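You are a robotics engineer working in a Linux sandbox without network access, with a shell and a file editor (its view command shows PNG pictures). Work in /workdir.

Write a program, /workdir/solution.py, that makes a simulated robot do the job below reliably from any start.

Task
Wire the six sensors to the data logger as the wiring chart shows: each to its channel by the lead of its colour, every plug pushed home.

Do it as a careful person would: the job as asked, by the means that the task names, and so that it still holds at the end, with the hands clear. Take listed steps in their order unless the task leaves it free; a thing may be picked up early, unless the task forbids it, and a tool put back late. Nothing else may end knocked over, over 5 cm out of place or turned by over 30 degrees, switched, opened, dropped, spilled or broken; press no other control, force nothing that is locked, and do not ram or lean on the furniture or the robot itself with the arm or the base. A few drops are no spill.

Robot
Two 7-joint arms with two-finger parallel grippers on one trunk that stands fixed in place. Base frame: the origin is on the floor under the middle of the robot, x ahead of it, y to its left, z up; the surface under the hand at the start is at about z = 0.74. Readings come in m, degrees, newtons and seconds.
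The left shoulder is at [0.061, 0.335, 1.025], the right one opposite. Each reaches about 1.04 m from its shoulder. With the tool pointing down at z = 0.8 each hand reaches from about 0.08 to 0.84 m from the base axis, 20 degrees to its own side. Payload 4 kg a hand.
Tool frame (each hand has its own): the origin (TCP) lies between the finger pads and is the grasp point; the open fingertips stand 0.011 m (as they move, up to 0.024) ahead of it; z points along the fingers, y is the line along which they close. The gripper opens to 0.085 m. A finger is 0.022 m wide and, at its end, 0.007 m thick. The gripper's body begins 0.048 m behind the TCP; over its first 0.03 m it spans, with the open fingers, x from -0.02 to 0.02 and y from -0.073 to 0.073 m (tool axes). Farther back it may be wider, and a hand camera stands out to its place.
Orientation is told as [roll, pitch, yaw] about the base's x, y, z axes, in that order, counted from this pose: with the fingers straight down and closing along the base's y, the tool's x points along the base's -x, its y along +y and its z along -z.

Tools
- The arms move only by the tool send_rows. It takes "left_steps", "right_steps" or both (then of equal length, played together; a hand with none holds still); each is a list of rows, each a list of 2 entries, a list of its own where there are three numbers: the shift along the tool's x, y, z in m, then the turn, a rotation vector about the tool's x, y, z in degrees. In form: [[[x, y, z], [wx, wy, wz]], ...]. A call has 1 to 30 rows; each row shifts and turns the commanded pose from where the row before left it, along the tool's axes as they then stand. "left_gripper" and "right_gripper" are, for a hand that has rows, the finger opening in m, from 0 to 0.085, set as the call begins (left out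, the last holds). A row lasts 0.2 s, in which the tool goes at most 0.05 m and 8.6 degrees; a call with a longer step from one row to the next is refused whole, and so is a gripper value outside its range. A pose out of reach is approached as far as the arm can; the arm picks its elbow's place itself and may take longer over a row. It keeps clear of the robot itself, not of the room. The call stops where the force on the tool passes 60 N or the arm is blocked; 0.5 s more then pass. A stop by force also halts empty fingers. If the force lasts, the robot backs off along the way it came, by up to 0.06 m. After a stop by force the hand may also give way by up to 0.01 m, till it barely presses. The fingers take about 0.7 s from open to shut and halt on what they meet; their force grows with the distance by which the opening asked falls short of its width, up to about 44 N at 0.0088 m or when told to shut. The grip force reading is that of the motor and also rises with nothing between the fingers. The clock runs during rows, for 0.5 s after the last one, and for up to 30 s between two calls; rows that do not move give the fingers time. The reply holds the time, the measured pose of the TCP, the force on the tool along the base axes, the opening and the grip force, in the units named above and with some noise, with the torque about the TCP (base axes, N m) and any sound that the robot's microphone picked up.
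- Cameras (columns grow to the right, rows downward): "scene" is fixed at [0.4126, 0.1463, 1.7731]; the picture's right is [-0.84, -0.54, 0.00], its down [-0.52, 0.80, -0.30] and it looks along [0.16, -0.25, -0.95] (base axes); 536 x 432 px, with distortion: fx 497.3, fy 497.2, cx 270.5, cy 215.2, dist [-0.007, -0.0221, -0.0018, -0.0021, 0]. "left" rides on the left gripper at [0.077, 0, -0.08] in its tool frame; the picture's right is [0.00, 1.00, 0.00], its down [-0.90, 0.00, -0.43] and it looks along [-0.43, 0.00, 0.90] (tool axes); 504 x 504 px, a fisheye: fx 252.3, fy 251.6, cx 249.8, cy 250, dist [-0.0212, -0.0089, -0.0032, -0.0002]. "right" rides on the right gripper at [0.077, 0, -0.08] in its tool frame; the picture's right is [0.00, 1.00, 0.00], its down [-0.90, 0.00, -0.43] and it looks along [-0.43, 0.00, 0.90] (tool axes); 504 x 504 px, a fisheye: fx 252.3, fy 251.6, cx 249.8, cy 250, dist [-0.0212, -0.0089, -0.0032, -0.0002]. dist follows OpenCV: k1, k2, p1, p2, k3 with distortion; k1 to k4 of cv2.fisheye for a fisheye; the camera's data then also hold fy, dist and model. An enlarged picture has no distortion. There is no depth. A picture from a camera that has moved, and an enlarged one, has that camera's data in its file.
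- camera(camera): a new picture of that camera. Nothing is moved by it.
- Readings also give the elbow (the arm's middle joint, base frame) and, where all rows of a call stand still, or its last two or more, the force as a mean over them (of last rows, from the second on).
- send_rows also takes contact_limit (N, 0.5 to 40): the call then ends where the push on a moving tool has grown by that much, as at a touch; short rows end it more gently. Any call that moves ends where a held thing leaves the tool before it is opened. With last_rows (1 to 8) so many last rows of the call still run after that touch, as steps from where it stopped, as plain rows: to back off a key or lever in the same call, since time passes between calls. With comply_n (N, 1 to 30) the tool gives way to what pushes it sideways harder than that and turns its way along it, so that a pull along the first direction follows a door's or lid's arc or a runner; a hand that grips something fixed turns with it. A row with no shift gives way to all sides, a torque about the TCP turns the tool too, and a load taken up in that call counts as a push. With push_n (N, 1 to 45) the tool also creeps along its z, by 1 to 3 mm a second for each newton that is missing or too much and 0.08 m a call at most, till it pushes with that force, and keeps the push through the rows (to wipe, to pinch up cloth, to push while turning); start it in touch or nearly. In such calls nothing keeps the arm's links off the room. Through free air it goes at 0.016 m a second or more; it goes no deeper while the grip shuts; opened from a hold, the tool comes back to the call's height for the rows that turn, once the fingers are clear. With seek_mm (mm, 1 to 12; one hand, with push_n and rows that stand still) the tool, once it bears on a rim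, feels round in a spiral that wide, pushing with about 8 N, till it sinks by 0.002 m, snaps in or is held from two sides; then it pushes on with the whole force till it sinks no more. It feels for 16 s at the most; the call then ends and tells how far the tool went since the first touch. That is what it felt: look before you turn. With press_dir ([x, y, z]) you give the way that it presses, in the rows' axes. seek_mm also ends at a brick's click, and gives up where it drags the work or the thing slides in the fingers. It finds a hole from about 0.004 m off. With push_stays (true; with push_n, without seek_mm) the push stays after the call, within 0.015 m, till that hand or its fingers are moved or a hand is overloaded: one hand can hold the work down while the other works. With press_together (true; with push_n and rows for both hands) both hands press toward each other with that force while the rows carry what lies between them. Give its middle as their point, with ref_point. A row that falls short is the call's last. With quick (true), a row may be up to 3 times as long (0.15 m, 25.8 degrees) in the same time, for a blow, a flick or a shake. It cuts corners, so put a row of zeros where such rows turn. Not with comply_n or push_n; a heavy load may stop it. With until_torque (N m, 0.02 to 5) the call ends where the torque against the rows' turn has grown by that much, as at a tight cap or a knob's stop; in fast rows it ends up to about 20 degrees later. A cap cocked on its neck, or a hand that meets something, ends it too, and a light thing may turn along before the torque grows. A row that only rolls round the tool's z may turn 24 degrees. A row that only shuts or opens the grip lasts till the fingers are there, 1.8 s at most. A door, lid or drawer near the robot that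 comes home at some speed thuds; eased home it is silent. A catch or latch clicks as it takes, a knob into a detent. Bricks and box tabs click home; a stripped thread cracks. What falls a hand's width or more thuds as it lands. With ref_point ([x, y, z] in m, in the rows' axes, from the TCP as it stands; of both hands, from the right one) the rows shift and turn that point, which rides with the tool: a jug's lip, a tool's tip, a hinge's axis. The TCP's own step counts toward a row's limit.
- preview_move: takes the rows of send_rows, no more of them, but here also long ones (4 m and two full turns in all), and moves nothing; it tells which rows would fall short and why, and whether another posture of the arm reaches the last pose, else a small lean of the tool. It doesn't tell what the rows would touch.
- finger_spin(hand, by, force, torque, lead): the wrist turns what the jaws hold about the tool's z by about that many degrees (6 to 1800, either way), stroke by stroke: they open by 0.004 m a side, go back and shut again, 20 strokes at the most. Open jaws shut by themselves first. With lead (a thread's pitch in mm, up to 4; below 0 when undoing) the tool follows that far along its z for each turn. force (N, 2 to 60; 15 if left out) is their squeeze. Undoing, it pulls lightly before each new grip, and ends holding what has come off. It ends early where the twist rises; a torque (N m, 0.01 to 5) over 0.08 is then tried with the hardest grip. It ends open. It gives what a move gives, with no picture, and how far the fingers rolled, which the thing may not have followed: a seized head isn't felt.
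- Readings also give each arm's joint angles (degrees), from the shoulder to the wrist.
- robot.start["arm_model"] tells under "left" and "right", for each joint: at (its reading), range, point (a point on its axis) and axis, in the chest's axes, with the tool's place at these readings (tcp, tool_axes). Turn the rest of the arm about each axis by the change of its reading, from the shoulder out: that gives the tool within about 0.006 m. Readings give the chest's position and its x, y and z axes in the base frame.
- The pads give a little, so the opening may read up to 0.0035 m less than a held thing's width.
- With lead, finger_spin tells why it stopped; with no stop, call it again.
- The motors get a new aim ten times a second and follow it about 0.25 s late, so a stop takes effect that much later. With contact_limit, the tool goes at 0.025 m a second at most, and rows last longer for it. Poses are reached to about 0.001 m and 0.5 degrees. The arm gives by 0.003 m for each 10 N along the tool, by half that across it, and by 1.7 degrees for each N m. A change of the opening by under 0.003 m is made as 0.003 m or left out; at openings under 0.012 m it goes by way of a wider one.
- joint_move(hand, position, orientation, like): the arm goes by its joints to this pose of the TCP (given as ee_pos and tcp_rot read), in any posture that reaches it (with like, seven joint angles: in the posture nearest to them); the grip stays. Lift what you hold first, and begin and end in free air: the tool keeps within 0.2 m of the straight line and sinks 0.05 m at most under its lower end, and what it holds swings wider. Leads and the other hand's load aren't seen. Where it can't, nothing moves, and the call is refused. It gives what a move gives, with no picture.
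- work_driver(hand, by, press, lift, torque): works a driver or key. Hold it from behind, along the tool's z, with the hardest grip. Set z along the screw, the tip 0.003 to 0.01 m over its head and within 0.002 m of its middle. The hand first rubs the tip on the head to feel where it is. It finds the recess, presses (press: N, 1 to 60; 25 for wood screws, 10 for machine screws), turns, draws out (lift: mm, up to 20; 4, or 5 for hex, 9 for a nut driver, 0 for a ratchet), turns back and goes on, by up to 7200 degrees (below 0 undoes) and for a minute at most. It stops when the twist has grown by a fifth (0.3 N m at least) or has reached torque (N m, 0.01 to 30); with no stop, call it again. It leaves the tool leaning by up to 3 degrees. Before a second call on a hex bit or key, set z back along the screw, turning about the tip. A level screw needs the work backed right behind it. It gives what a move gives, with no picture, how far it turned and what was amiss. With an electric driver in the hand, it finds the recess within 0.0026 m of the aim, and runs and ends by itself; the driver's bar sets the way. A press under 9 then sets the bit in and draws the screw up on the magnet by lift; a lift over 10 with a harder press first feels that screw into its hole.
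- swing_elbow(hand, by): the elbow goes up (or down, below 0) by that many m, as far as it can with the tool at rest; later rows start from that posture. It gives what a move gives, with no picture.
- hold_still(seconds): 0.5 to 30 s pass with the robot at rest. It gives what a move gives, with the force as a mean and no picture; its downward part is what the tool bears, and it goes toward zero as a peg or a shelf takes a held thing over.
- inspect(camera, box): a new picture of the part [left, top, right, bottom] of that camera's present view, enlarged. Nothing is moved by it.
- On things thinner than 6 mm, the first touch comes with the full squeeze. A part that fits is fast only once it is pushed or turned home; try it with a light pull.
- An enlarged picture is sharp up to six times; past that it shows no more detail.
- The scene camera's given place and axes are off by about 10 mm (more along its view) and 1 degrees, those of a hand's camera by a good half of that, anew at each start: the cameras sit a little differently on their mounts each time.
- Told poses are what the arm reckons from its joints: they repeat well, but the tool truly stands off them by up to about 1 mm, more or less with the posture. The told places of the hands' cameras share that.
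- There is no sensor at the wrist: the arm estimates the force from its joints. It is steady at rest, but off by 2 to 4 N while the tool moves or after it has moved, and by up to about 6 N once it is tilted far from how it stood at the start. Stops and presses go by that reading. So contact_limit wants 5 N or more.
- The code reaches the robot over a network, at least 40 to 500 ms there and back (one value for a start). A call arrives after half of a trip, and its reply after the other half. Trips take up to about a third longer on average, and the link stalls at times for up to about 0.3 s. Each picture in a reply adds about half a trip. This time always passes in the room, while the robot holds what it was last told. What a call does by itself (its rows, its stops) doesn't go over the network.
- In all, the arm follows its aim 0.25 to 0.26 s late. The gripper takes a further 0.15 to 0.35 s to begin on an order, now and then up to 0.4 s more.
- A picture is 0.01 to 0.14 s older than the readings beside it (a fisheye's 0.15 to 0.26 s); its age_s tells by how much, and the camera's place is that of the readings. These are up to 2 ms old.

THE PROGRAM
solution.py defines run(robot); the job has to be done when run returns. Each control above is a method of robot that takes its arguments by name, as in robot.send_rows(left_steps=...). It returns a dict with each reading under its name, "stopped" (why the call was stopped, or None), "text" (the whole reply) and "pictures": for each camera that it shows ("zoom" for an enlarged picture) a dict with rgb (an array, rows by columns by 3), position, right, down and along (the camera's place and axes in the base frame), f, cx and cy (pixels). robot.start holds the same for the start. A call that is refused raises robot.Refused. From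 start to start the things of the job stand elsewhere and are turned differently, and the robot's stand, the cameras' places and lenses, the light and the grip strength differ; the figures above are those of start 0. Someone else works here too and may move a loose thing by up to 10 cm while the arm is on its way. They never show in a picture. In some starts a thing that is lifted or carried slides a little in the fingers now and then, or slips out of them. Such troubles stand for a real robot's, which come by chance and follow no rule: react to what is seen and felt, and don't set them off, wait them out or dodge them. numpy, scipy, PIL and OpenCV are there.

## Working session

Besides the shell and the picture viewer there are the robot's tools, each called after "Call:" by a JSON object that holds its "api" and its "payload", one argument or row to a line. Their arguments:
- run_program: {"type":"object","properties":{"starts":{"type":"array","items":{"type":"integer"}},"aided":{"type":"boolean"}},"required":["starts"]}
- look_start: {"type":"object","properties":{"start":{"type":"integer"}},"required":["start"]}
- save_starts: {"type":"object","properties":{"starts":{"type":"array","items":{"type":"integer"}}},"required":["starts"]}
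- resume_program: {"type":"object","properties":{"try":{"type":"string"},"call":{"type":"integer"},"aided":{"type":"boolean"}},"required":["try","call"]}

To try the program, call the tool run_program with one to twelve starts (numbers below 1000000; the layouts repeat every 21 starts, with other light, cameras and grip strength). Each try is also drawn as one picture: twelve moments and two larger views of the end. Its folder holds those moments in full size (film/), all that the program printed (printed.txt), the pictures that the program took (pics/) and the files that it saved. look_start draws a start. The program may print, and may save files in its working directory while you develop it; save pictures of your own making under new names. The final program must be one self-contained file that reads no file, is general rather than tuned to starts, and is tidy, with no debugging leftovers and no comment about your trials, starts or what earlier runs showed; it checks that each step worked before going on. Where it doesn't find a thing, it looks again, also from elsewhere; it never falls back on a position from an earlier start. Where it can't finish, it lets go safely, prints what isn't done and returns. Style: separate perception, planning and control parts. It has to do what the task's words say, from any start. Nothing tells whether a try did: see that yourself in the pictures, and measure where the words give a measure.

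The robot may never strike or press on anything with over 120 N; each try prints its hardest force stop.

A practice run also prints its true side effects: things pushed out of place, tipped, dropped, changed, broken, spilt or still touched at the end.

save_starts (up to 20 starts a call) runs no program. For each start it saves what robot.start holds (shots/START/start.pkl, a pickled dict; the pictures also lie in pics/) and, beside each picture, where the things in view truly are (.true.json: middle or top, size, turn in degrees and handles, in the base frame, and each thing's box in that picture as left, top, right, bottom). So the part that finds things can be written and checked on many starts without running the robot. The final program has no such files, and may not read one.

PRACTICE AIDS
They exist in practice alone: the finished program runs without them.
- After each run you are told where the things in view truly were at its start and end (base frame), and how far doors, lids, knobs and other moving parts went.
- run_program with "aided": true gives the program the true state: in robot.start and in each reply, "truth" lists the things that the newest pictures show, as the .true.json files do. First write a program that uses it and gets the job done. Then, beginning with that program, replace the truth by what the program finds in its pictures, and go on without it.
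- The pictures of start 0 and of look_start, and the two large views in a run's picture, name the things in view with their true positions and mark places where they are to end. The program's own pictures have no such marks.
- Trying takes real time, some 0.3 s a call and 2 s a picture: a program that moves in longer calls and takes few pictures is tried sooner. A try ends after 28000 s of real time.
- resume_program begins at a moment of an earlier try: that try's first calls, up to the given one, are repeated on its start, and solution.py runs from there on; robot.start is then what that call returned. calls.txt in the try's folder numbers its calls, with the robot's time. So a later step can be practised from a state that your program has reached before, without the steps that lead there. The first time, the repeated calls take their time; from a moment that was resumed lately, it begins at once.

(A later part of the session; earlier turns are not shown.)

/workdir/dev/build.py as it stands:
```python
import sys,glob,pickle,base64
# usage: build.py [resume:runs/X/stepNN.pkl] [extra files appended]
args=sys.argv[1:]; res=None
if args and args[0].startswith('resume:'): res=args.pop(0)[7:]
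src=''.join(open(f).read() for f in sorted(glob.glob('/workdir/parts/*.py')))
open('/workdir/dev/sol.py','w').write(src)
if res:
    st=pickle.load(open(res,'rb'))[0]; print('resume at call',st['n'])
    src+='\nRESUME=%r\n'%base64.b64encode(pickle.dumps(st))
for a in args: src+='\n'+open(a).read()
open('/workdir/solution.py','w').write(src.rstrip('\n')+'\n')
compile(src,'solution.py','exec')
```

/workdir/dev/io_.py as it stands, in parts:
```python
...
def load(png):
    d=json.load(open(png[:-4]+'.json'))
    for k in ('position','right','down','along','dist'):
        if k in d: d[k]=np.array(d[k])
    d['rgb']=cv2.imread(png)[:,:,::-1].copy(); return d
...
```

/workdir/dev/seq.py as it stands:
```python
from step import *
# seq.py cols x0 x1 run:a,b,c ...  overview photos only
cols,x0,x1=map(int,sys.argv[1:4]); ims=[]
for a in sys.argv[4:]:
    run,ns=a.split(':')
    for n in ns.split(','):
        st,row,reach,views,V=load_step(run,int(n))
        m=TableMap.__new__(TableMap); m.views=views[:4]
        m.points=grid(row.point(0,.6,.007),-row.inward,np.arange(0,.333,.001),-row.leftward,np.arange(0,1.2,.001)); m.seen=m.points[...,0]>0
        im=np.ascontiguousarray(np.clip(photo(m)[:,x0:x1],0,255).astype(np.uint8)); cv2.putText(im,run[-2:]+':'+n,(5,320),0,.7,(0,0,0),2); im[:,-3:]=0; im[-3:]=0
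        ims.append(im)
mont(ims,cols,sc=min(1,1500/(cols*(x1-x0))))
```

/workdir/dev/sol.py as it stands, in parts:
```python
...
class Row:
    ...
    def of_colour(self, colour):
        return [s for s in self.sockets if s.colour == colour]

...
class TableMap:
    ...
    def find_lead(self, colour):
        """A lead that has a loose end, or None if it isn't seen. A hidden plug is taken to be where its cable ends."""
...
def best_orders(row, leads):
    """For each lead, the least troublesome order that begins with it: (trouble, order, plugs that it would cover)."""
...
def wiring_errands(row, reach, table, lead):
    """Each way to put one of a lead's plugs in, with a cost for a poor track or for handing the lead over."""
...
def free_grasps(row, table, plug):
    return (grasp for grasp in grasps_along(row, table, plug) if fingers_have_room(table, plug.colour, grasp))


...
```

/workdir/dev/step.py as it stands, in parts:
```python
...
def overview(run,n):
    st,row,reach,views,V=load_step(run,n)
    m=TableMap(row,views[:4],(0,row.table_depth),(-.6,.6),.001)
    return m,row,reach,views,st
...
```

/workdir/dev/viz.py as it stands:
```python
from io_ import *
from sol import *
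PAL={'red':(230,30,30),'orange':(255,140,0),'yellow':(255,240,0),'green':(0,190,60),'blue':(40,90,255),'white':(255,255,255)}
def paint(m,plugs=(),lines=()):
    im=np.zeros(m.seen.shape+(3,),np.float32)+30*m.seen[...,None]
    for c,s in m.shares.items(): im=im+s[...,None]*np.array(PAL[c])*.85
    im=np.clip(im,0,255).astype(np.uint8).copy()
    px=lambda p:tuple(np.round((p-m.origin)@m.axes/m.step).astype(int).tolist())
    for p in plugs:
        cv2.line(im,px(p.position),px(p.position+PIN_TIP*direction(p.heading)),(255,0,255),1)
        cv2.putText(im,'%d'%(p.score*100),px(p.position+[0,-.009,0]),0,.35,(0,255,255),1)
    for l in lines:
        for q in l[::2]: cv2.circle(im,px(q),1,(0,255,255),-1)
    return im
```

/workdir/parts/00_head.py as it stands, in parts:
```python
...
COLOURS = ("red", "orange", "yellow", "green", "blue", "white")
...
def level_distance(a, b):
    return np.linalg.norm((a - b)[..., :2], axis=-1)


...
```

Call:
{"api": "run_program", "payload": {
  "starts": [24,31,33,35,37,38,39,40]
}}

```text
start 24: the program ran to its end; ended at 1294 s after 534 calls; force stops 0; side effects: none; picture: runs/024_start24/film.png
truly, at the start (base frame, m): red lead middle [0.512, 0.101, 0.743]; red plug middle [0.64, 0.077, 0.747], turned -113.0 degrees; red plug middle [0.615, 0.022, 0.747], turned -114.0 degrees; green lead middle [0.511, 0.265, 0.743]; green plug middle [0.62, 0.336, 0.747], turned -70.0 degrees; green plug middle [0.64, 0.28, 0.747], turned -70.0 degrees; yellow lead middle [0.378, -0.135, 0.739]; yellow plug middle [0.504, -0.101, 0.747], turned -90.0 degrees; yellow plug middle [0.504, -0.162, 0.747], turned -89.0 degrees; blue lead middle [0.484, -0.352, 0.743]; blue plug middle [0.593, -0.281, 0.747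], turned -70.0 degrees; blue plug middle [0.614, -0.338, 0.747], turned -70.0 degrees; white lead middle [0.497, 0.16, 0.744]; white plug middle [0.622, 0.189, 0.747], turned -89.0 degrees; white plug middle [0.625, 0.13, 0.747], turned -91.0 degrees; orange lead middle [0.488, -0.115, 0.743]
truly, at the end (base frame, m): red lead middle [0.607, 0.186, 0.767]; red plug middle [0.688, 0.03, 0.785], turned 89.0 degrees; red plug middle [0.688, 0.349, 0.785], turned -89.0 degrees; green lead middle [0.612, 0.107, 0.759]; green plug middle [0.687, -0.05, 0.785], turned -90.0 degrees; green plug middle [0.687, 0.26, 0.786], turned -90.0 degrees; yellow lead middle [0.565, 0.124, 0.763]; yellow plug middle [0.688, 0.17, 0.785], turned -90.0 degrees; yellow plug middle [0.687, 0.07, 0.785], turned -90.0 degrees; blue lead middle [0.577, -0.123, 0.761]; blue plug middle [0.688, -0.23, 0.785], turned 95.0 degrees; blue plug middle [0.688, -0.01, 0.785], turned -90.0 degrees; white lead middle [0.571, -0.225, 0.762]; white plug middle [0.688, -0.13, 0.785], turned -90.0 degrees; white plug middle [0.688, -0.32, 0.785], turned -89.0 degrees; orange lead middle [0.599, -0.25, 0.762]
All six sensors are wired, with every plug home.

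start 31: the program ran to its end; ended at 1241 s after 495 calls; force stops 0; side effects: none; picture: runs/024_start31/film.png
truly, at the start (base frame, m): red lead middle [0.449, -0.013, 0.745]; red plug middle [0.561, 0.02, 0.747], turned 114.0 degrees; red plug middle [0.578, -0.033, 0.747], turned 79.0 degrees; green lead middle [0.464, 0.226, 0.743]; green plug middle [0.579, 0.286, 0.747], turned -76.0 degrees; green plug middle [0.594, 0.228, 0.747], turned -76.0 degrees; yellow lead middle [0.457, -0.285, 0.743]; yellow plug middle [0.568, -0.218, 0.747], turned -72.0 degrees; yellow plug middle [0.587, -0.275, 0.747], turned -72.0 degrees; blue lead middle [0.434, -0.437, 0.743]; blue plug middle [0.533, -0.353, 0.747], turned -63.0 degrees; blue plug middle [0.561, -0.406, 0.747], turned -63.0 degrees; white lead middle [0.484, 0.073, 0.743]; white plug middle [0.604, 0.125, 0.747], turned -80.0 degrees; white plug middle [0.614, 0.065, 0.747], turned -80.0 degrees; orange lead middle [0.457, -0.121, 0.743]
truly, at the end (base frame, m): red lead middle [0.599, 0.141, 0.764]; red plug middle [0.687, -0.019, 0.786], turned 89.0 degrees; red plug middle [0.688, 0.3, 0.785], turned 91.0 degrees; green lead middle [0.595, 0.055, 0.762]; green plug middle [0.687, 0.21, 0.785], turned -89.0 degrees; green plug middle [0.688, -0.099, 0.785], turned -91.0 degrees; yellow lead middle [0.565, 0.074, 0.772]; yellow plug middle [0.687, 0.02, 0.785], turned -90.0 degrees; yellow plug middle [0.688, 0.12, 0.785], turned 90.0 degrees; blue lead middle [0.603, -0.184, 0.76]; blue plug middle [0.688, -0.28, 0.785], turned -90.0 degrees; blue plug middle [0.688, -0.06, 0.785], turned -90.0 degrees; white lead middle [0.573, -0.28, 0.764]; white plug middle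 [0.688, -0.37, 0.785], turned 90.0 degrees; white plug middle [0.688, -0.18, 0.785], turned -90.0 degrees; orange lead middle [0.599, -0.299, 0.762]
All six sensors are wired, with every plug home.

start 33: the program ran to its end; ended at 1246 s after 511 calls; force stops 0; side effects: none; picture: runs/024_start33/film.png
truly, at the start (base frame, m): red lead middle [0.396, -0.057, 0.744]; red plug middle [0.498, 0.012, 0.747], turned -70.0 degrees; red plug middle [0.53, -0.035, 0.747], turned -71.0 degrees; green lead middle [0.387, 0.268, 0.743]; green plug middle [0.517, 0.252, 0.747], turned -110.0 degrees; green plug middle [0.496, 0.196, 0.747], turned -110.0 degrees; yellow lead middle [0.414, -0.22, 0.743]; yellow plug middle [0.541, -0.248, 0.747], turned -116.0 degrees; yellow plug middle [0.515, -0.302, 0.747], turned -116.0 degrees; blue lead middle [0.315, -0.437, 0.743]; blue plug middle [0.415, -0.355, 0.747], turned -64.0 degrees; blue plug middle [0.441, -0.408, 0.747], turned -64.0 degrees; white lead middle [0.402, 0.123, 0.743]; white plug middle [0.529, 0.151, 0.747], turned -91.0 degrees; white plug middle [0.528, 0.091, 0.747], turned -91.0 degrees; orange lead middle [0.374, -0.107, 0.744]
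truly, at the end (base frame, m): red lead middle [0.51, 0.142, 0.77]; red plug middle [0.588, 0.3, 0.785], turned 90.0 degrees; red plug middle [0.588, -0.02, 0.785], turned 90.0 degrees; green lead middle [0.505, 0.059, 0.77]; green plug middle [0.588, -0.1, 0.785], turned -91.0 degrees; green plug middle [0.587, 0.21, 0.785], turned -90.0 degrees; yellow lead middle [0.466, 0.066, 0.76]; yellow plug middle [0.588, 0.12, 0.785], turned -90.0 degrees; yellow plug middle [0.588, 0.02, 0.785], turned -90.0 degrees; blue lead middle [0.487, -0.18, 0.767]; blue plug middle [0.588, -0.28, 0.786], turned -90.0 degrees; blue plug middle [0.587, -0.06, 0.785], turned -90.0 degrees; white lead middle [0.493, -0.281, 0.76]; white plug middle [0.587, -0.37, 0.785], turned -90.0 degrees; white plug middle [0.588, -0.18, 0.785], turned -90.0 degrees; orange lead middle [0.504, -0.298, 0.771]
All six sensors are wired, with every plug home.

start 35: the program ran to its end; ended at 1203 s after 516 calls; force stops 0; side effects: none; picture: runs/024_start35/film.png
truly, at the start (base frame, m): red lead middle [0.387, -0.067, 0.744]; red plug middle [0.51, -0.026, 0.747], turned -82.0 degrees; red plug middle [0.515, -0.084, 0.747], turned -85.0 degrees; green lead middle [0.286, 0.119, 0.741]; green plug middle [0.406, 0.17, 0.747], turned -81.0 degrees; green plug middle [0.416, 0.111, 0.747], turned -81.0 degrees; yellow lead middle [0.352, -0.313, 0.743]; yellow plug middle [0.479, -0.286, 0.747], turned -91.0 degrees; yellow plug middle [0.477, -0.347, 0.747], turned -91.0 degrees; blue lead middle [0.421, -0.45, 0.743]; blue plug middle [0.55, -0.462, 0.747], turned -109.0 degrees; blue plug middle [0.53, -0.519, 0.747], turned -109.0 degrees; white lead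 middle [0.417, 0.091, 0.743]; white plug middle [0.542, 0.137, 0.747], turned -110.0 degrees; white plug middle [0.522, 0.081, 0.747], turned -110.0 degrees; orange lead middle [0.433, -0.096, 0.744]
truly, at the end (base frame, m): red lead middle [0.501, 0.09, 0.763]; red plug middle [0.586, -0.069, 0.785], turned -91.0 degrees; red plug middle [0.588, 0.25, 0.785], turned 91.0 degrees; green lead middle [0.497, 0.004, 0.77]; green plug middle [0.588, -0.149, 0.785], turned 89.0 degrees; green plug middle [0.587, 0.16, 0.785], turned -89.0 degrees; yellow lead middle [0.465, 0.021, 0.763]; yellow plug middle [0.587, 0.07, 0.785], turned -90.0 degrees; yellow plug middle [0.587, -0.03, 0.786], turned -90.0 degrees; blue lead middle [0.475, -0.218, 0.763]; blue plug middle [0.588, -0.11, 0.785], turned -89.0 degrees; blue plug middle [0.588, -0.33, 0.785], turned -90.0 degrees; white lead middle [0.484, -0.335, 0.762]; white plug middle [0.588, -0.23, 0.785], turned -90.0 degrees; white plug middle [0.588, -0.42, 0.785], turned 90.0 degrees; orange lead middle [0.51, -0.35, 0.773]
All six sensors are wired, with every plug home.

start 37: the program ran to its end; ended at 1049 s after 471 calls; force stops 0; side effects: wj yellow lead a on the floor; wj orange lead a on the floor; wj orange lead b on the floor; picture: runs/024_start37/film.png
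truly, at the start (base frame, m): red lead middle [0.523, 0.179, 0.743]; red plug middle [0.64, 0.122, 0.747], turned -130.0 degrees; red plug middle [0.602, 0.076, 0.747], turned -130.0 degrees; green lead middle [0.397, 0.243, 0.742]; green plug middle [0.526, 0.261, 0.747], turned -95.0 degrees; green plug middle [0.521, 0.201, 0.747], turned -95.0 degrees; yellow lead middle [0.53, -0.103, 0.743]; yellow plug middle [0.653, -0.14, 0.747], turned -127.0 degrees; yellow plug middle [0.625, -0.194, 0.747], turned -119.0 degrees; blue lead middle [0.497, -0.266, 0.743]; blue plug middle [0.627, -0.27, 0.747], turned -105.0 degrees; blue plug middle [0.612, -0.328, 0.747], turned -105.0 degrees; white lead middle [0.498, 0.225, 0.745]; white plug middle [0.631, 0.237, 0.747], turned -103.0 degrees; white plug middle [0.617, 0.178, 0.747], turned -103.0 degrees; orange lead middle [0.484, -0.024, 0.744]
truly, at the end (base frame, m): red lead middle [0.599, 0.24, 0.761]; red plug middle [0.688, 0.4, 0.785], turned -90.0 degrees; red plug middle [0.687, 0.08, 0.785], turned -91.0 degrees; green lead middle [0.595, 0.154, 0.762]; green plug middle [0.688, 0.31, 0.785], turned -90.0 degrees; green plug middle [0.688, 0.0, 0.785], turned -91.0 degrees; yellow lead middle [0.203, -0.052, 0.053]; yellow plug middle [0.34, 0.091, 0.007], turned -16.0 degrees; yellow plug middle [0.08, -0.223, 0.053], turned -44.0 degrees; blue lead middle [0.577, -0.074, 0.761]; blue plug middle [0.688, -0.18, 0.785], turned 90.0 degrees; blue plug middle [0.688, 0.04, 0.785], turned -90.0 degrees; white lead middle [0.57, -0.178, 0.762]; white plug middle [0.688, -0.08, 0.785], turned -89.0 degrees; white plug middle [0.685, -0.27, 0.785], turned -91.0 degrees; orange lead middle [0.306,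 -0.142, 0.004]
Not done: the yellow lead isn't in its sensor socket; the yellow lead isn't in its channel socket; the orange lead isn't in its channel socket; the orange lead isn't in its sensor socket

start 38: the program ran to its end; ended at 1487 s after 593 calls; force stops 0; side effects: none; picture: runs/024_start38/film.png
truly, at the start (base frame, m): red lead middle [0.416, 0.03, 0.743]; red plug middle [0.546, 0.015, 0.747], turned -110.0 degrees; red plug middle [0.525, -0.041, 0.747], turned -110.0 degrees; green lead middle [0.42, 0.249, 0.743]; green plug middle [0.54, 0.299, 0.747], turned -81.0 degrees; green plug middle [0.549, 0.239, 0.747], turned -81.0 degrees; yellow lead middle [0.399, -0.233, 0.743]; yellow plug middle [0.529, -0.22, 0.747], turned -98.0 degrees; yellow plug middle [0.521, -0.28, 0.747], turned -98.0 degrees; blue lead middle [0.465, -0.399, 0.743]; blue plug middle [0.594, -0.414, 0.747], turned -110.0 degrees; blue plug middle [0.574, -0.47, 0.747], turned -110.0 degrees; white lead middle [0.401, 0.155, 0.743]; white plug middle [0.531, 0.14, 0.747], turned -110.0 degrees; white plug middle [0.51, 0.084, 0.747], turned -110.0 degrees; orange lead middle [0.475, -0.112, 0.743]
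truly, at the end (base frame, m): red lead middle [0.548, 0.141, 0.764]; red plug middle [0.637, 0.3, 0.785], turned -89.0 degrees; red plug middle [0.637, -0.019, 0.785], turned -91.0 degrees; green lead middle [0.543, 0.056, 0.768]; green plug middle [0.637, 0.21, 0.785], turned -89.0 degrees; green plug middle [0.637, -0.1, 0.785], turned -90.0 degrees; yellow lead middle [0.516, 0.069, 0.757]; yellow plug middle [0.638, 0.12, 0.785], turned -90.0 degrees; yellow plug middle [0.638, 0.02, 0.785], turned -90.0 degrees; blue lead middle [0.551, -0.183, 0.759]; blue plug middle [0.638, -0.28, 0.785], turned -90.0 degrees; blue plug middle [0.638, -0.06, 0.785], turned -90.0 degrees; white lead middle [0.521, -0.274, 0.762]; white plug middle [0.638, -0.18, 0.785], turned -89.0 degrees; white plug middle [0.638, -0.37, 0.785], turned -90.0 degrees; orange lead middle [0.55, -0.299, 0.761]
All six sensors are wired, with every plug home.

start 39: the program ran to its end; ended at 1343 s after 579 calls; force stops 0; side effects: none; picture: runs/024_start39/film.png
truly, at the start (base frame, m): red lead middle [0.513, 0.09, 0.748]; red plug middle [0.633, 0.056, 0.747], turned -115.0 degrees; red plug middle [0.608, 0.001, 0.747], turned -115.0 degrees; green lead middle [0.488, 0.266, 0.743]; green plug middle [0.617, 0.284, 0.747], turned -95.0 degrees; green plug middle [0.611, 0.224, 0.747], turned -95.0 degrees; yellow lead middle [0.451, -0.201, 0.743]; yellow plug middle [0.577, -0.169, 0.747], turned -89.0 degrees; yellow plug middle [0.578, -0.229, 0.747], turned -89.0 degrees; blue lead middle [0.459, -0.396, 0.743]; blue plug middle [0.573, -0.335, 0.747], turned -75.0 degrees; blue plug middle [0.589, -0.393, 0.747], turned -75.0 degrees; white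 lead middle [0.422, 0.088, 0.743]; white plug middle [0.536, 0.15, 0.747], turned -75.0 degrees; white plug middle [0.552, 0.092, 0.747], turned -75.0 degrees; orange lead middle [0.523, -0.045, 0.743]
truly, at the end (base frame, m): red lead middle [0.61, 0.2, 0.778]; red plug middle [0.687, 0.03, 0.785], turned -90.0 degrees; red plug middle [0.687, 0.35, 0.786], turned 89.0 degrees; green lead middle [0.592, 0.11, 0.776]; green plug middle [0.686, 0.26, 0.786], turned -90.0 degrees; green plug middle [0.688, -0.05, 0.785], turned -91.0 degrees; yellow lead middle [0.599, 0.156, 0.783]; yellow plug middle [0.688, 0.07, 0.785], turned -90.0 degrees; yellow plug middle [0.687, 0.17, 0.786], turned -92.0 degrees; blue lead middle [0.595, -0.132, 0.76]; blue plug middle [0.688, -0.23, 0.785], turned -90.0 degrees; blue plug middle [0.688, -0.01, 0.785], turned -90.0 degrees; white lead middle [0.571, -0.227, 0.763]; white plug middle [0.688, -0.13, 0.785], turned -90.0 degrees; white plug middle [0.688, -0.32, 0.785], turned -90.0 degrees; orange lead middle [0.618, -0.25, 0.761]
All six sensors are wired, with every plug home.

start 40: the program ran to its end; ended at 1283 s after 533 calls; force stops 0; side effects: none; picture: runs/024_start40/film.png
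truly, at the start (base frame, m): red lead middle [0.423, 0.135, 0.743]; red plug middle [0.548, 0.1, 0.747], turned -116.0 degrees; red plug middle [0.519, 0.048, 0.747], turned -118.0 degrees; green lead middle [0.401, 0.401, 0.743]; green plug middle [0.529, 0.377, 0.747], turned -114.0 degrees; green plug middle [0.505, 0.322, 0.747], turned -114.0 degrees; yellow lead middle [0.432, -0.147, 0.744]; yellow plug middle [0.557, -0.157, 0.747], turned -110.0 degrees; yellow plug middle [0.548, -0.214, 0.747], turned -105.0 degrees; blue lead middle [0.378, -0.288, 0.743]; blue plug middle [0.504, -0.255, 0.747], turned -89.0 degrees; blue plug middle [0.505, -0.315, 0.747], turned -89.0 degrees; white lead middle [0.386, 0.201, 0.744]; white plug middle [0.516, 0.23, 0.747], turned -89.0 degrees; white plug middle [0.509, 0.167, 0.747], turned -92.0 degrees; orange lead middle [0.452, -0.066, 0.744]
truly, at the end (base frame, m): red lead middle [0.552, 0.24, 0.76]; red plug middle [0.638, 0.08, 0.785], turned 90.0 degrees; red plug middle [0.638, 0.4, 0.785], turned -90.0 degrees; green lead middle [0.555, 0.152, 0.769]; green plug middle [0.638, 0.0, 0.785], turned -90.0 degrees; green plug middle [0.637, 0.31, 0.785], turned -89.0 degrees; yellow lead middle [0.517, 0.181, 0.761]; yellow plug middle [0.638, 0.22, 0.785], turned -90.0 degrees; yellow plug middle [0.638, 0.12, 0.785], turned -90.0 degrees; blue lead middle [0.54, -0.076, 0.762]; blue plug middle [0.638, -0.18, 0.785], turned -90.0 degrees; blue plug middle [0.638, 0.04, 0.785], turned -91.0 degrees; white lead middle [0.522, -0.18, 0.761]; white plug middle [0.636, -0.27, 0.785], turned 90.0 degrees; white plug middle [0.638, -0.08, 0.785], turned -90.0 degrees; orange lead middle [0.549, -0.201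, 0.762]
All six sensors are wired, with every plug home.
```

```bash
cd /workdir && cp -r parts tmp/parts_024 && python dev/brief.py 024_start37 && python dev/brief.py 024_start24 024_start31 024_start33 024_start35 024_start38 024_start39 024_start40 | grep -v -E ' b2 ok (IN|lay\([^)]*\)) $' | cut -c1-170; cd dev; python seq.py 2 130 1070 024_start37:1,2,3,4,5,6,7,8
```

```text
## 024_start37
1 ............ B(624,-268 h-15 s.94)>park o {R<ow G<w} r b2 ok lay(509 -250 y10) 
2 ............ Y(649,-137 h-36 s.88)>park obwrg {R<gw} r b2 ok lay(448 -169 y1) 
3 ............ Y(536,-143 h-16 s.93)>park wrg {R<w O<y} r b2 ok lay(469 -107 y-15) 
4 ............ O(509,-34 h-12 s.93)>c {R<ow} THUD r b39 ok THUD lay(456 1 y13) 
5 ............ B(540,-323 h13 s.90)>c {R<w} r b2 ok IN 
6 .....B...... B(494,-293 h-90 s.91)>s {R<ow G<w} r b2 ok IN 
7 .....B...B.. W(617,179 h-13 s.90)>c {R<ow G<w} l b2 ok lay(529 63 y-26) 
8 .....B...B.. W(540,60 h-53 s.89)>s {R<o} r b2 ok IN 
9 .....B...BW. W(480,41 h-88 s.54)>c {R<o} 
10 .....B...BW. W(663,-276 h-16 s.55)>c {R<o} GOFAIL r b29 FAIL 
11 .....B...BW. W(479,41 h-90 s.59)>c {R<o} r b2 ok IN 
12 .....B..WBW. R(598,76 h-31 s.91)>c l b2 ok IN 
13 ....RB..WBW. R(567,410 h73 s.89)>s {G<or} l b2 ok IN 
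14 R...RB..WBW. G(581,132 h0 s.88)>c l b2 ok IN 
15 R...RBG.WBW. G(503,318 h94 s.86)>s l b2 ok IN 
16 RG..RBG.WBW. 17 18 19 20 21 
22 RG..RBG.WBW. -2.4 -1.0 0.2 -0.8 -1.0 -1.8 -1.4 0.6 real seconds 2467 
## 024_start24
18 RGYYRBGOWBWO -0.4 -1.4 -0.8 -0.4 0.2 -1.2 0.2 -1.4 -1.4 -1.2 -1.4 -0.6 real seconds 2073 
## 024_start31
16 RGYYRBGOWBWO -0.4 -1.0 -0.6 -0.0 -1.8 -0.8 -0.4 -1.2 -1.0 -0.8 -1.2 -1.0 real seconds 1939 
## 024_start33
17 RGYYRBGOWBWO -0.4 -1.0 -0.4 -0.4 -0.2 -0.4 -0.8 -0.2 -0.6 -1.8 -0.8 -1.2 real seconds 2048 
## 024_start35
REFUSED joint_move it found no way there; nothing moved
10 R.YYR...W.W. B(547,-461 h-18 s.92)>park og {O<y} r b8 ok lay(414 -452 y14) 
17 RGYYRBGOWBWO -1.0 -1.0 -1.2 -1.8 0.2 -1.0 -1.0 -1.2 -0.4 -0.2 0.6 0.8 real seconds 1989 
## 024_start38
9 ..YY.......O O(440,-165 h87 s.64)>c {B<or} r b44 ok lay(473 -180 y43) 
10 ..YY.......O O(501,-145 h73 s.87)>c r b34 ok lay(508 -201 y39) 
16 ..YY.B.OWBWO R(494,206 h9 s.88)>s l b29 ok lay(476 151 y19) 
21 RGYYRBGOWBWO -0.6 -0.8 -1.2 -0.4 -0.6 -1.0 -0.2 -1.4 -1.6 -1.0 -1.8 -0.2 real seconds 2341 
## 024_start39
14 R...RB.OWB.O W(572,-462 h-76 s.92)>s r b2 ok NOT-IN lay(529 -317 y-27) 
20 RGYYRBGOWBWO -0.8 -0.2 -1.2 -0.2 -0.2 -1.2 -1.2 -2.0 -0.4 -1.8 -1.6 -1.0 real seconds 2158 
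## 024_start40
18 RGYYRBGOWBWO -1.2 -0.0 -0.8 -0.4 -0.2 -0.0 -0.4 -0.2 -0.8 -1.0 -0.0 -1.2 real seconds 2029 
```

View /workdir/tmp/a.png

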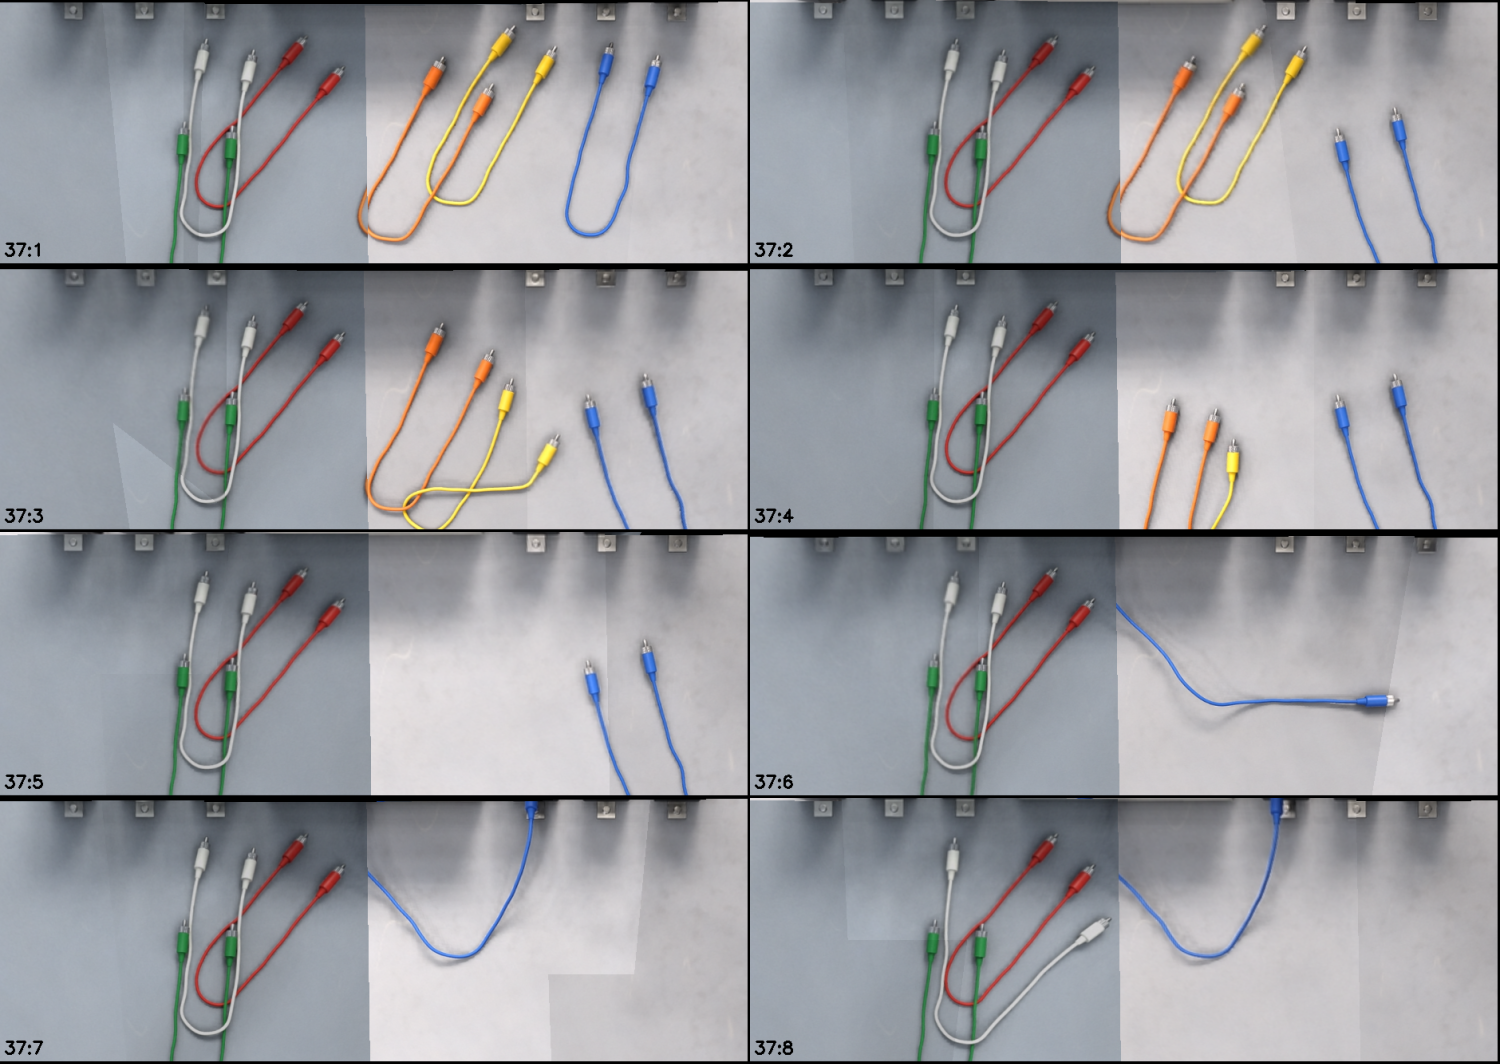

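```bash
cd /workdir/dev && cat > t14.py <<'E'
from step import *
import re,glob
def leads(run,k):
    m,row,reach,views,st=overview(run,k)
    return row,{c:m.find_lead(c) for c in COLOURS if not any(s.filled for s in row.of_colour(c))}
out=[]
for run in sys.argv[2:]:
    txt=open(f'/workdir/runs/{run}/log.txt').read().split('==== step ')[1:]; cache={}
    for k,t in enumerate(txt,1):
        if 'put_down' not in t: continue
        c=re.search(r'choose_errand.*=> E\((\w+)\[(\S+) (\S+)\]',t); col=c[1]; p0=np.array([float(c[2]),float(c[3]),747])/1000
        lay=[np.array([float(a),float(b),747])/1000 for a,b in re.findall(r'P\(\[(\S+) (\S+) ',[l for l in t.split('\n') if 'put_down' in l][0])]
        b=int(re.search(r'take \w+.*G\(b(\d+)',t)[1])
        for j in (k,k+1):
            if j not in cache: cache[j]=leads(run,j)
        row,A=cache[k]; _,B=cache[k+1]
        if not A.get(col) or len(lay)<2: continue
        o0=max(A[col].plugs,key=lambda p:level_distance(p.position,p0))
        o1=B.get(col) and max(B[col].plugs,key=lambda p:level_distance(p.position,lay[1]))
        moved={d:round(1000*(max(row.out(p.position) for p in B[d].plugs)-max(row.out(p.position) for p in A[d].plugs))) for d in A if d!=col and A[d] and B.get(d)}
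        ent=[d[0] for d in A if A[d] and d!=col and (d in A[col].under or col in A[d].under)]
        f=lambda p:round(1000*row.out(p))
        out.append((run[-2:],k,col[0],b,f(p0),f(lay[0]),f(lay[1]),f(o0.position),o1 and f(o1.position),o1 and round(o1.score,1),''.join(ent),{d[0]:v for d,v in moved.items() if abs(v)>15}))
pickle.dump(out,open(sys.argv[1],'wb'))
E
R=($(ls ../runs | grep -E '^02[234]_')); (python t14.py ../tmp/p1.pkl ${R[@]:0:10} & python t14.py ../tmp/p2.pkl ${R[@]:10}; wait) ; python - <<'E'
import pickle
L=pickle.load(open('../tmp/p1.pkl','rb'))+pickle.load(open('../tmp/p2.pkl','rb'))
print(len(L),'run step col behind | from stroke to | other before after score | crosses moved')
L.sort(key=lambda r:-(r[8] or 999))
for r in L[:22]: print(*r)
print('second-plug parks (other>190):',[(r[7],r[8]-r[7]) for r in L if r[7]>190 and r[8]])
print('moved others',[(r[0],r[1],r[10],r[11]) for r in L if r[11]])
print('entangled',sum(bool(r[10]) for r in L))
E
```

```text
99 run step col behind | from stroke to | other before after score | crosses moved
37 4 o 39 196 220 249 208 None None r {}
37 3 y 2 169 307 236 237 330 0.0 o {'o': 77}
28 16 r 34 214 255 285 259 325 0.0  {}
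40 7 y 2 191 305 246 188 319 0.6  {}
36 4 w 2 113 304 236 249 290 0.9  {'g': 33}
23 5 y 2 217 308 256 273 288 0.7  {}
30 12 r 2 147 258 185 260 259 0.6 w {}
39 12 y 2 171 306 256 252 252 0.9  {}
22 2 y 2 142 306 256 246 251 0.9  {}
25 3 w 2 101 304 236 244 251 0.9  {}
29 7 y 2 188 307 256 250 251 0.9  {}
34 3 w 2 124 271 196 249 251 0.9  {}
40 3 y 2 103 307 256 244 249 0.9  {}
21 4 y 2 97 306 256 239 247 0.9  {}
35 2 w 2 102 292 244 191 245 0.9  {}
26 3 w 2 75 276 196 244 242 0.8  {}
28 17 r 34 251 245 274 325 239 0.9  {}
27 11 r 2 124 275 196 227 237 0.9  {}
32 7 o 2 119 300 226 228 234 0.9  {}
28 4 y 74 181 293 322 174 220 0.8 r {}
28 15 r 79 162 250 279 191 214 0.6  {}
26 11 o 2 138 307 256 192 210 0.9  {}
second-plug parks (other>190): [(237, 93), (259, 66), (249, 41), (273, 15), (260, -1), (252, 0), (246, 5), (244, 7), (250, 1), (249, 2), (244, 5), (239, 8), (191, 54), (244, -2), (325, -86), (227, 10), (228, 6), (191, 23), (192, 18), (199, -2), (253, -62), (201, -29)]
moved others [('37', 3, 'o', {'o': 77}), ('36', 4, '', {'g': 33}), ('23', 2, 'y', {'y': 101}), ('32', 3, '', {'r': 92})]
entangled 15
```

```bash
cd /workdir/dev && python seq.py 2 230 970 024_start40:7,8 022_start36:4,5 023_start23:5,6 && cd .. && python dev/brief.py 024_start40 | head -12 | cut -c1-100; awk '/==== step 14/,/==== step 15/' runs/024_start39/log.txt | cut -c1-150 | tail -24;  awk '/==== step 10/,/==== step 11/' runs/024_start37/log.txt | cut -c1-260 | tail -6
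```

```text
## 024_start40
1 ............ B(502,-256 h0 s.90)>park o {R<w O<y Y<o} r b2 ok lay(449 -271 y6) 
2 ............ Y(545,-213 h-14 s.89)>park obwr {R<w Y<o} r b2 ok lay(399 -219 y-10) 
3 ............ Y(552,-155 h-16 s.87)>park obwr {R<w} r b2 ok lay(399 -151 y10) 
4 ............ O(558,-19 h10 s.91)>c {R<w Y<o} r b2 ok IN 
5 .......O.... O(511,-371 h-82 s.90)>s {R<w} r b2 ok IN 
6 .......O...O Y(458,-120 h-90 s.89)>park bwr {R<w} r b2 ok lay(461 5 y44) 
7 .......O...O Y(465,-133 h-44 s.87)>park wr {R<w} r b2 ok lay(409 -109 y-16) 
8 .......O...O W(507,166 h-3 s.90)>c {R<w} r b2 ok IN 
9 .......OW..O W(514,-430 h-52 s.91)>s r b2 ok IN 
10 .......OW.WO R(518,48 h-29 s.91)>s l b2 ok IN 
11 R......OW.WO R(462,66 h-82 s.92)>c l b2 ok IN 
 376   888  ==== step 14 take_step R...RB.OWB.O 
 376   888  joints left [-76, 35, -82, 77, -145, -96, -16]
 376   888  joints right [-2, 57, -50, 71, -126, -62, -53]
 381   891  choose_errand (L(yellow under []), L(green under []), L(white under [])) (E(green[608.7 224.6] h-5 s0.86->x-park robwy), E(blue[584.4 -393
 387   899  choose_move E(white[572.7 -462.6] h-76 s0.93->white-sensor) => M(right G(b2 P([571.2 -456.8 766.1] y-76 p-12)) P([563.4 -425.8 774.1] y-76
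 389   903   offset_of white [572.2 -460.7 747.4] -75.8600 => [-1.5 -0.4 -0.0]
 390   905   lower right P([569.7 -457.2 763.1] y-76 p-12) => 0.0027
 391   907    > ('r', '[571.2 -457.2 766.1]', [-1.0, 0.6, 1.3], 0.0139) None None
 391   907   shut right => None
 392   910  take right white[572.7 -462.6] h-76 s0.93 G(b2 P([571.2 -456.8 766.1] y-76 p-12)) => H([-1.6 0.0 19.2] p-12.0)
 394   921   fit_hold P([647.9 -319.1 803.1] y-0 p-12) H([-1.6 0.0 19.2] p-12.0) => (H([-5.2 -0.3 14.8] p-36.4), 0.4943)
 394   921  plug_in right (P([563.4 -425.8 774.1] y-76 p-12)) white-sensor H([-1.6 0.0 19.2] p-12.0) => False
 396   939   lower right P([529.5 -317.5 767.1] y-27 p-12) => 0.0010
 399   945   let_go right 0.8404 => None
 399   945  put_down right (P([458.0 -281.7 791.1] y-27 p-12), P([529.5 -317.5 767.1] y-27 p-12)) => None
 399   945  ==== step 15 take_step R...RB.OWB.O 
 271   620   shut right => None
 272   622   > ('r', '[631.3 -266.1 767.7]', [2.2, -0.9, 0.8], 0.0015) stopped in row 2 (right hand): the force on the tool changed by as muc None
 272   622   GO FAILED ('right', 'P([578.9 -247.9 773.1] y-19 p-4)', 'P([631.3 -266.1 767.7] y-19 p-4)', [-13.2, 57.8, -39.1, 81.5, -135.5, -52.8, -57.6])
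 275   628   let_go right 0.8404 => None
 275   628  take right white[663.0 -275.7] h-16 s0.00 G(b29 P([634.4 -266.9 765.1] y-19 p-4)) => None
 275   628  ==== step 11 take_step .....B...BW. 
```

View /workdir/tmp/a.png

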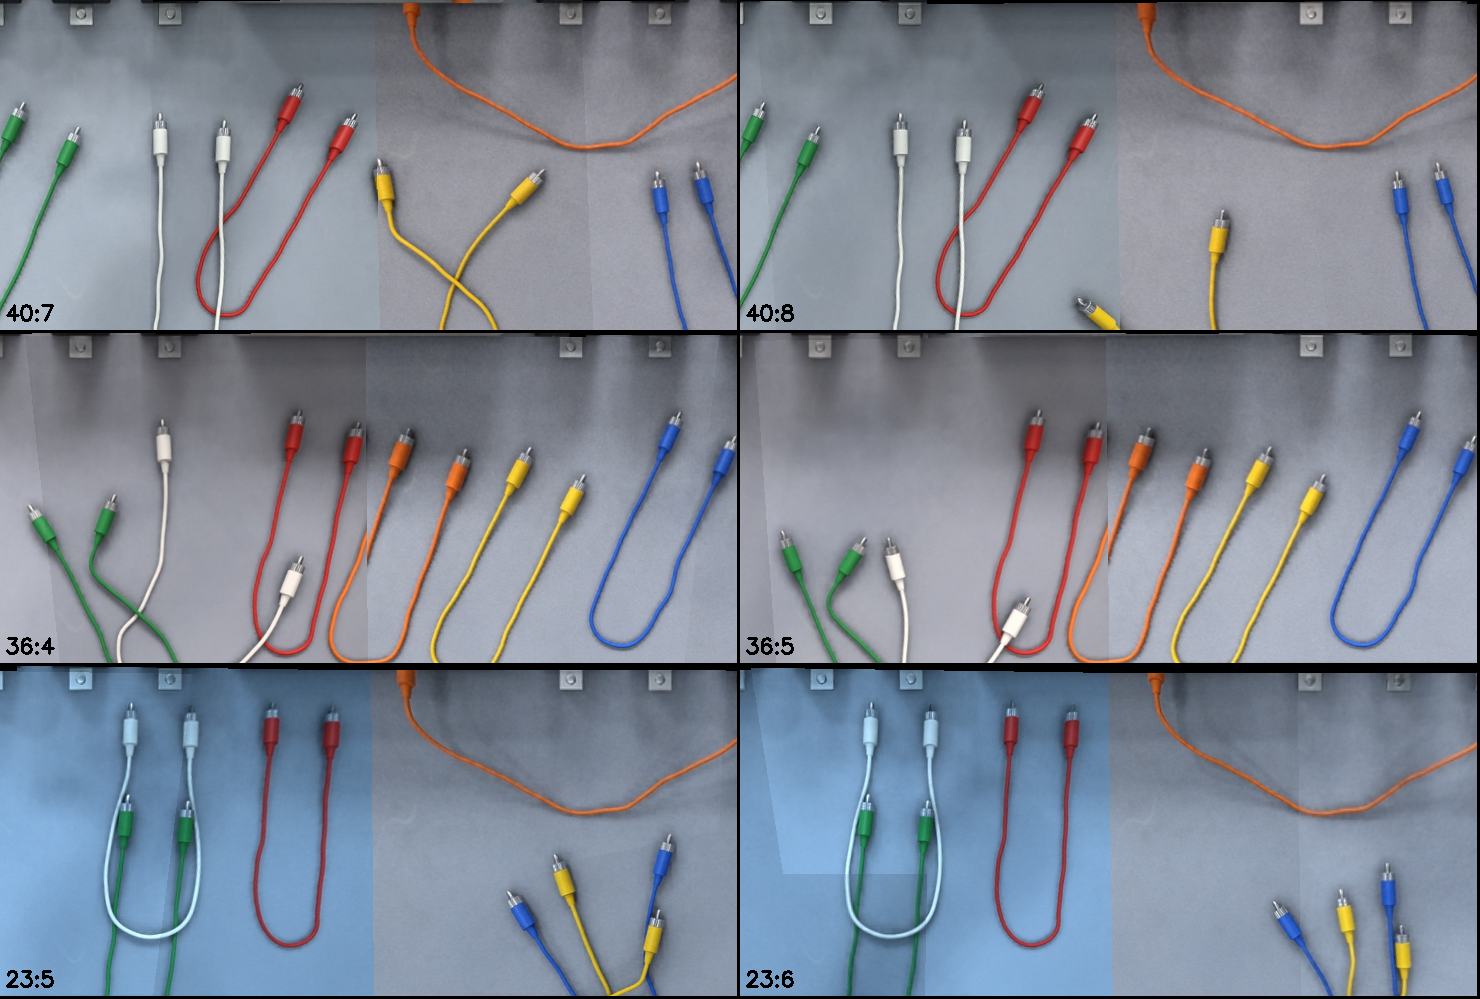

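```bash
cd /workdir
cat > dev/nopark.py <<'E'
def possible_errands(row, reach, table, leads):
    blocked = {plug: not any(grasp.on_plug for grasp in free_grasps(row, table, plug))
               for lead in leads for plug in lead.plugs}
    for trouble, order, in_the_way in best_orders(row, leads):
        for cost, errand in wiring_errands(row, reach, table, order[0]):
            yield trouble + cost + 0.8 * blocked[errand.plug], errand
MOST_STEPS=26
E
python dev/build.py dev/nopark.py dev/wrap.py
```

```text
(no output)
```

Call:
{"api": "run_program", "payload": {
  "starts": [37,40,36,25]
}}

```text
start 37: the program ran to its end; ended at 1393 s after 556 calls; force stops 0; side effects: none; picture: runs/025_start37/film.png
truly, at the start (base frame, m): red lead middle [0.523, 0.179, 0.743]; red plug middle [0.64, 0.122, 0.747], turned -130.0 degrees; red plug middle [0.602, 0.076, 0.747], turned -130.0 degrees; green lead middle [0.397, 0.243, 0.742]; green plug middle [0.526, 0.261, 0.747], turned -95.0 degrees; green plug middle [0.521, 0.201, 0.747], turned -95.0 degrees; yellow lead middle [0.53, -0.103, 0.743]; yellow plug middle [0.653, -0.14, 0.747], turned -127.0 degrees; yellow plug middle [0.625, -0.194, 0.747], turned -119.0 degrees; blue lead middle [0.497, -0.266, 0.743]; blue plug middle [0.627, -0.27, 0.747], turned -105.0 degrees; blue plug middle [0.612, -0.328, 0.747], turned -105.0 degrees; white lead middle [0.498, 0.225, 0.745]; white plug middle [0.631, 0.237, 0.747], turned -103.0 degrees; white plug middle [0.617, 0.178, 0.747], turned -103.0 degrees; orange lead middle [0.484, -0.024, 0.744]
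truly, at the end (base frame, m): red lead middle [0.598, 0.239, 0.761]; red plug middle [0.687, 0.399, 0.785], turned -88.0 degrees; red plug middle [0.688, 0.081, 0.785], turned -92.0 degrees; green lead middle [0.595, 0.154, 0.761]; green plug middle [0.688, 0.31, 0.785], turned -90.0 degrees; green plug middle [0.687, 0.0, 0.785], turned -91.0 degrees; yellow lead middle [0.565, 0.176, 0.762]; yellow plug middle [0.688, 0.22, 0.785], turned -90.0 degrees; yellow plug middle [0.688, 0.12, 0.785], turned -90.0 degrees; blue lead middle [0.589, -0.074, 0.765]; blue plug middle [0.687, -0.18, 0.785], turned -89.0 degrees; blue plug middle [0.688, 0.04, 0.785], turned -90.0 degrees; white lead middle [0.57, -0.179, 0.765]; white plug middle [0.688, -0.08, 0.785], turned -90.0 degrees; white plug middle [0.687, -0.27, 0.785], turned -90.0 degrees; orange lead middle [0.596, -0.197, 0.77]
All six sensors are wired, with every plug home.

start 40: the program ran to its end; ended at 1362 s after 578 calls; force stops 2, the hardest at 77 N; side effects: none; picture: runs/025_start40/film.png
truly, at the start (base frame, m): red lead middle [0.423, 0.135, 0.743]; red plug middle [0.548, 0.1, 0.747], turned -116.0 degrees; red plug middle [0.519, 0.048, 0.747], turned -118.0 degrees; green lead middle [0.401, 0.401, 0.743]; green plug middle [0.529, 0.377, 0.747], turned -114.0 degrees; green plug middle [0.505, 0.322, 0.747], turned -114.0 degrees; yellow lead middle [0.432, -0.147, 0.744]; yellow plug middle [0.557, -0.157, 0.747], turned -110.0 degrees; yellow plug middle [0.548, -0.214, 0.747], turned -105.0 degrees; blue lead middle [0.378, -0.288, 0.743]; blue plug middle [0.504, -0.255, 0.747], turned -89.0 degrees; blue plug middle [0.505, -0.315, 0.747], turned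 -89.0 degrees; white lead middle [0.386, 0.201, 0.744]; white plug middle [0.516, 0.23, 0.747], turned -89.0 degrees; white plug middle [0.509, 0.167, 0.747], turned -92.0 degrees; orange lead middle [0.452, -0.066, 0.744]
truly, at the end (base frame, m): red lead middle [0.558, 0.238, 0.767]; red plug middle [0.638, 0.08, 0.785], turned 89.0 degrees; red plug middle [0.638, 0.4, 0.785], turned -89.0 degrees; green lead middle [0.562, 0.156, 0.76]; green plug middle [0.638, 0.0, 0.785], turned -91.0 degrees; green plug middle [0.638, 0.31, 0.785], turned -90.0 degrees; yellow lead middle [0.522, 0.164, 0.762]; yellow plug middle [0.638, 0.22, 0.785], turned -90.0 degrees; yellow plug middle [0.638, 0.12, 0.785], turned -93.0 degrees; blue lead middle [0.526, -0.073, 0.76]; blue plug middle [0.638, -0.18, 0.785], turned 88.0 degrees; blue plug middle [0.637, 0.04, 0.784], turned -90.0 degrees; white lead middle [0.532, -0.137, 0.779]; white plug middle [0.637, -0.271, 0.784], turned 90.0 degrees; white plug middle [0.635, -0.081, 0.784], turned -89.0 degrees; orange lead middle [0.552, -0.189, 0.769]
All six sensors are wired, with every plug home.

start 36: the program ran to its end; ended at 1339 s after 478 calls; force stops 0; side effects: none; picture: runs/025_start36/film.png
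truly, at the start (base frame, m): red lead middle [0.473, -0.057, 0.743]; red plug middle [0.603, -0.054, 0.747], turned -102.0 degrees; red plug middle [0.591, -0.113, 0.747], turned -102.0 degrees; green lead middle [0.501, 0.116, 0.744]; green plug middle [0.613, 0.19, 0.747], turned -66.0 degrees; green plug middle [0.624, 0.135, 0.747], turned -65.0 degrees; yellow lead middle [0.441, -0.248, 0.743]; yellow plug middle [0.567, -0.279, 0.747], turned -117.0 degrees; yellow plug middle [0.54, -0.332, 0.747], turned -117.0 degrees; blue lead middle [0.475, -0.405, 0.743]; blue plug middle [0.603, -0.429, 0.747], turned -114.0 degrees; blue plug middle [0.578, -0.484, 0.747], turned -114.0 degrees; white lead middle [0.505, 0.052, 0.744]; white plug middle [0.631, 0.084, 0.747], turned -85.0 degrees; white plug middle [0.633, 0.027, 0.747], turned -90.0 degrees; orange lead middle [0.456, -0.145, 0.743]
truly, at the end (base frame, m): red lead middle [0.597, 0.088, 0.766]; red plug middle [0.687, 0.25, 0.785], turned -89.0 degrees; red plug middle [0.687, -0.069, 0.785], turned -92.0 degrees; green lead middle [0.593, 0.013, 0.767]; green plug middle [0.686, 0.16, 0.786], turned -90.0 degrees; green plug middle [0.686, -0.149, 0.785], turned -91.0 degrees; yellow lead middle [0.598, 0.052, 0.779]; yellow plug middle [0.687, -0.03, 0.785], turned -90.0 degrees; yellow plug middle [0.688, 0.07, 0.785], turned 91.0 degrees; blue lead middle [0.578, -0.224, 0.76]; blue plug middle [0.688, -0.329, 0.785], turned 89.0 degrees; blue plug middle [0.688, -0.11, 0.785], turned -90.0 degrees; white lead middle [0.606, -0.329, 0.761]; white plug middle [0.688, -0.23, 0.785], turned -90.0 degrees; white plug middle [0.688, -0.42, 0.785], turned -91.0 degrees; orange lead middle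 [0.619, -0.349, 0.76]
All six sensors are wired, with every plug home.

start 25: the program ran to its end; ended at 1753 s after 675 calls; force stops 1, the hardest at 82 N; side effects: none; picture: runs/025_start25/film.png
truly, at the start (base frame, m): red lead middle [0.399, -0.11, 0.743]; red plug middle [0.509, -0.04, 0.747], turned -71.0 degrees; red plug middle [0.528, -0.097, 0.747], turned -71.0 degrees; green lead middle [0.348, 0.168, 0.743]; green plug middle [0.469, 0.215, 0.747], turned -82.0 degrees; green plug middle [0.478, 0.156, 0.747], turned -82.0 degrees; yellow lead middle [0.411, -0.33, 0.743]; yellow plug middle [0.529, -0.276, 0.747], turned -79.0 degrees; yellow plug middle [0.541, -0.335, 0.747], turned -79.0 degrees; blue lead middle [0.417, -0.464, 0.743]; blue plug middle [0.536, -0.411, 0.747], turned -80.0 degrees; blue plug middle [0.547, -0.47, 0.747], turned -79.0 degrees; white lead middle [0.403, 0.064, 0.743]; white plug middle [0.533, 0.063, 0.747], turned -104.0 degrees; white plug middle [0.519, 0.005, 0.747], turned -104.0 degrees; orange lead middle [0.401, -0.225, 0.743]
truly, at the end (base frame, m): red lead middle [0.498, 0.091, 0.765]; red plug middle [0.587, -0.069, 0.784], turned -91.0 degrees; red plug middle [0.587, 0.25, 0.784], turned 93.0 degrees; green lead middle [0.497, 0.008, 0.766]; green plug middle [0.588, 0.16, 0.785], turned -90.0 degrees; green plug middle [0.586, -0.149, 0.784], turned -91.0 degrees; yellow lead middle [0.466, 0.026, 0.765]; yellow plug middle [0.587, -0.03, 0.785], turned -90.0 degrees; yellow plug middle [0.588, 0.07, 0.785], turned 89.0 degrees; blue lead middle [0.475, -0.219, 0.761]; blue plug middle [0.587, -0.11, 0.785], turned -89.0 degrees; blue plug middle [0.588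, -0.33, 0.785], turned -90.0 degrees; white lead middle [0.471, -0.323, 0.763]; white plug middle [0.588, -0.23, 0.785], turned -90.0 degrees; white plug middle [0.587, -0.42, 0.785], turned -90.0 degrees; orange lead middle [0.498, -0.348, 0.764]
All six sensors are wired, with every plug home.
```

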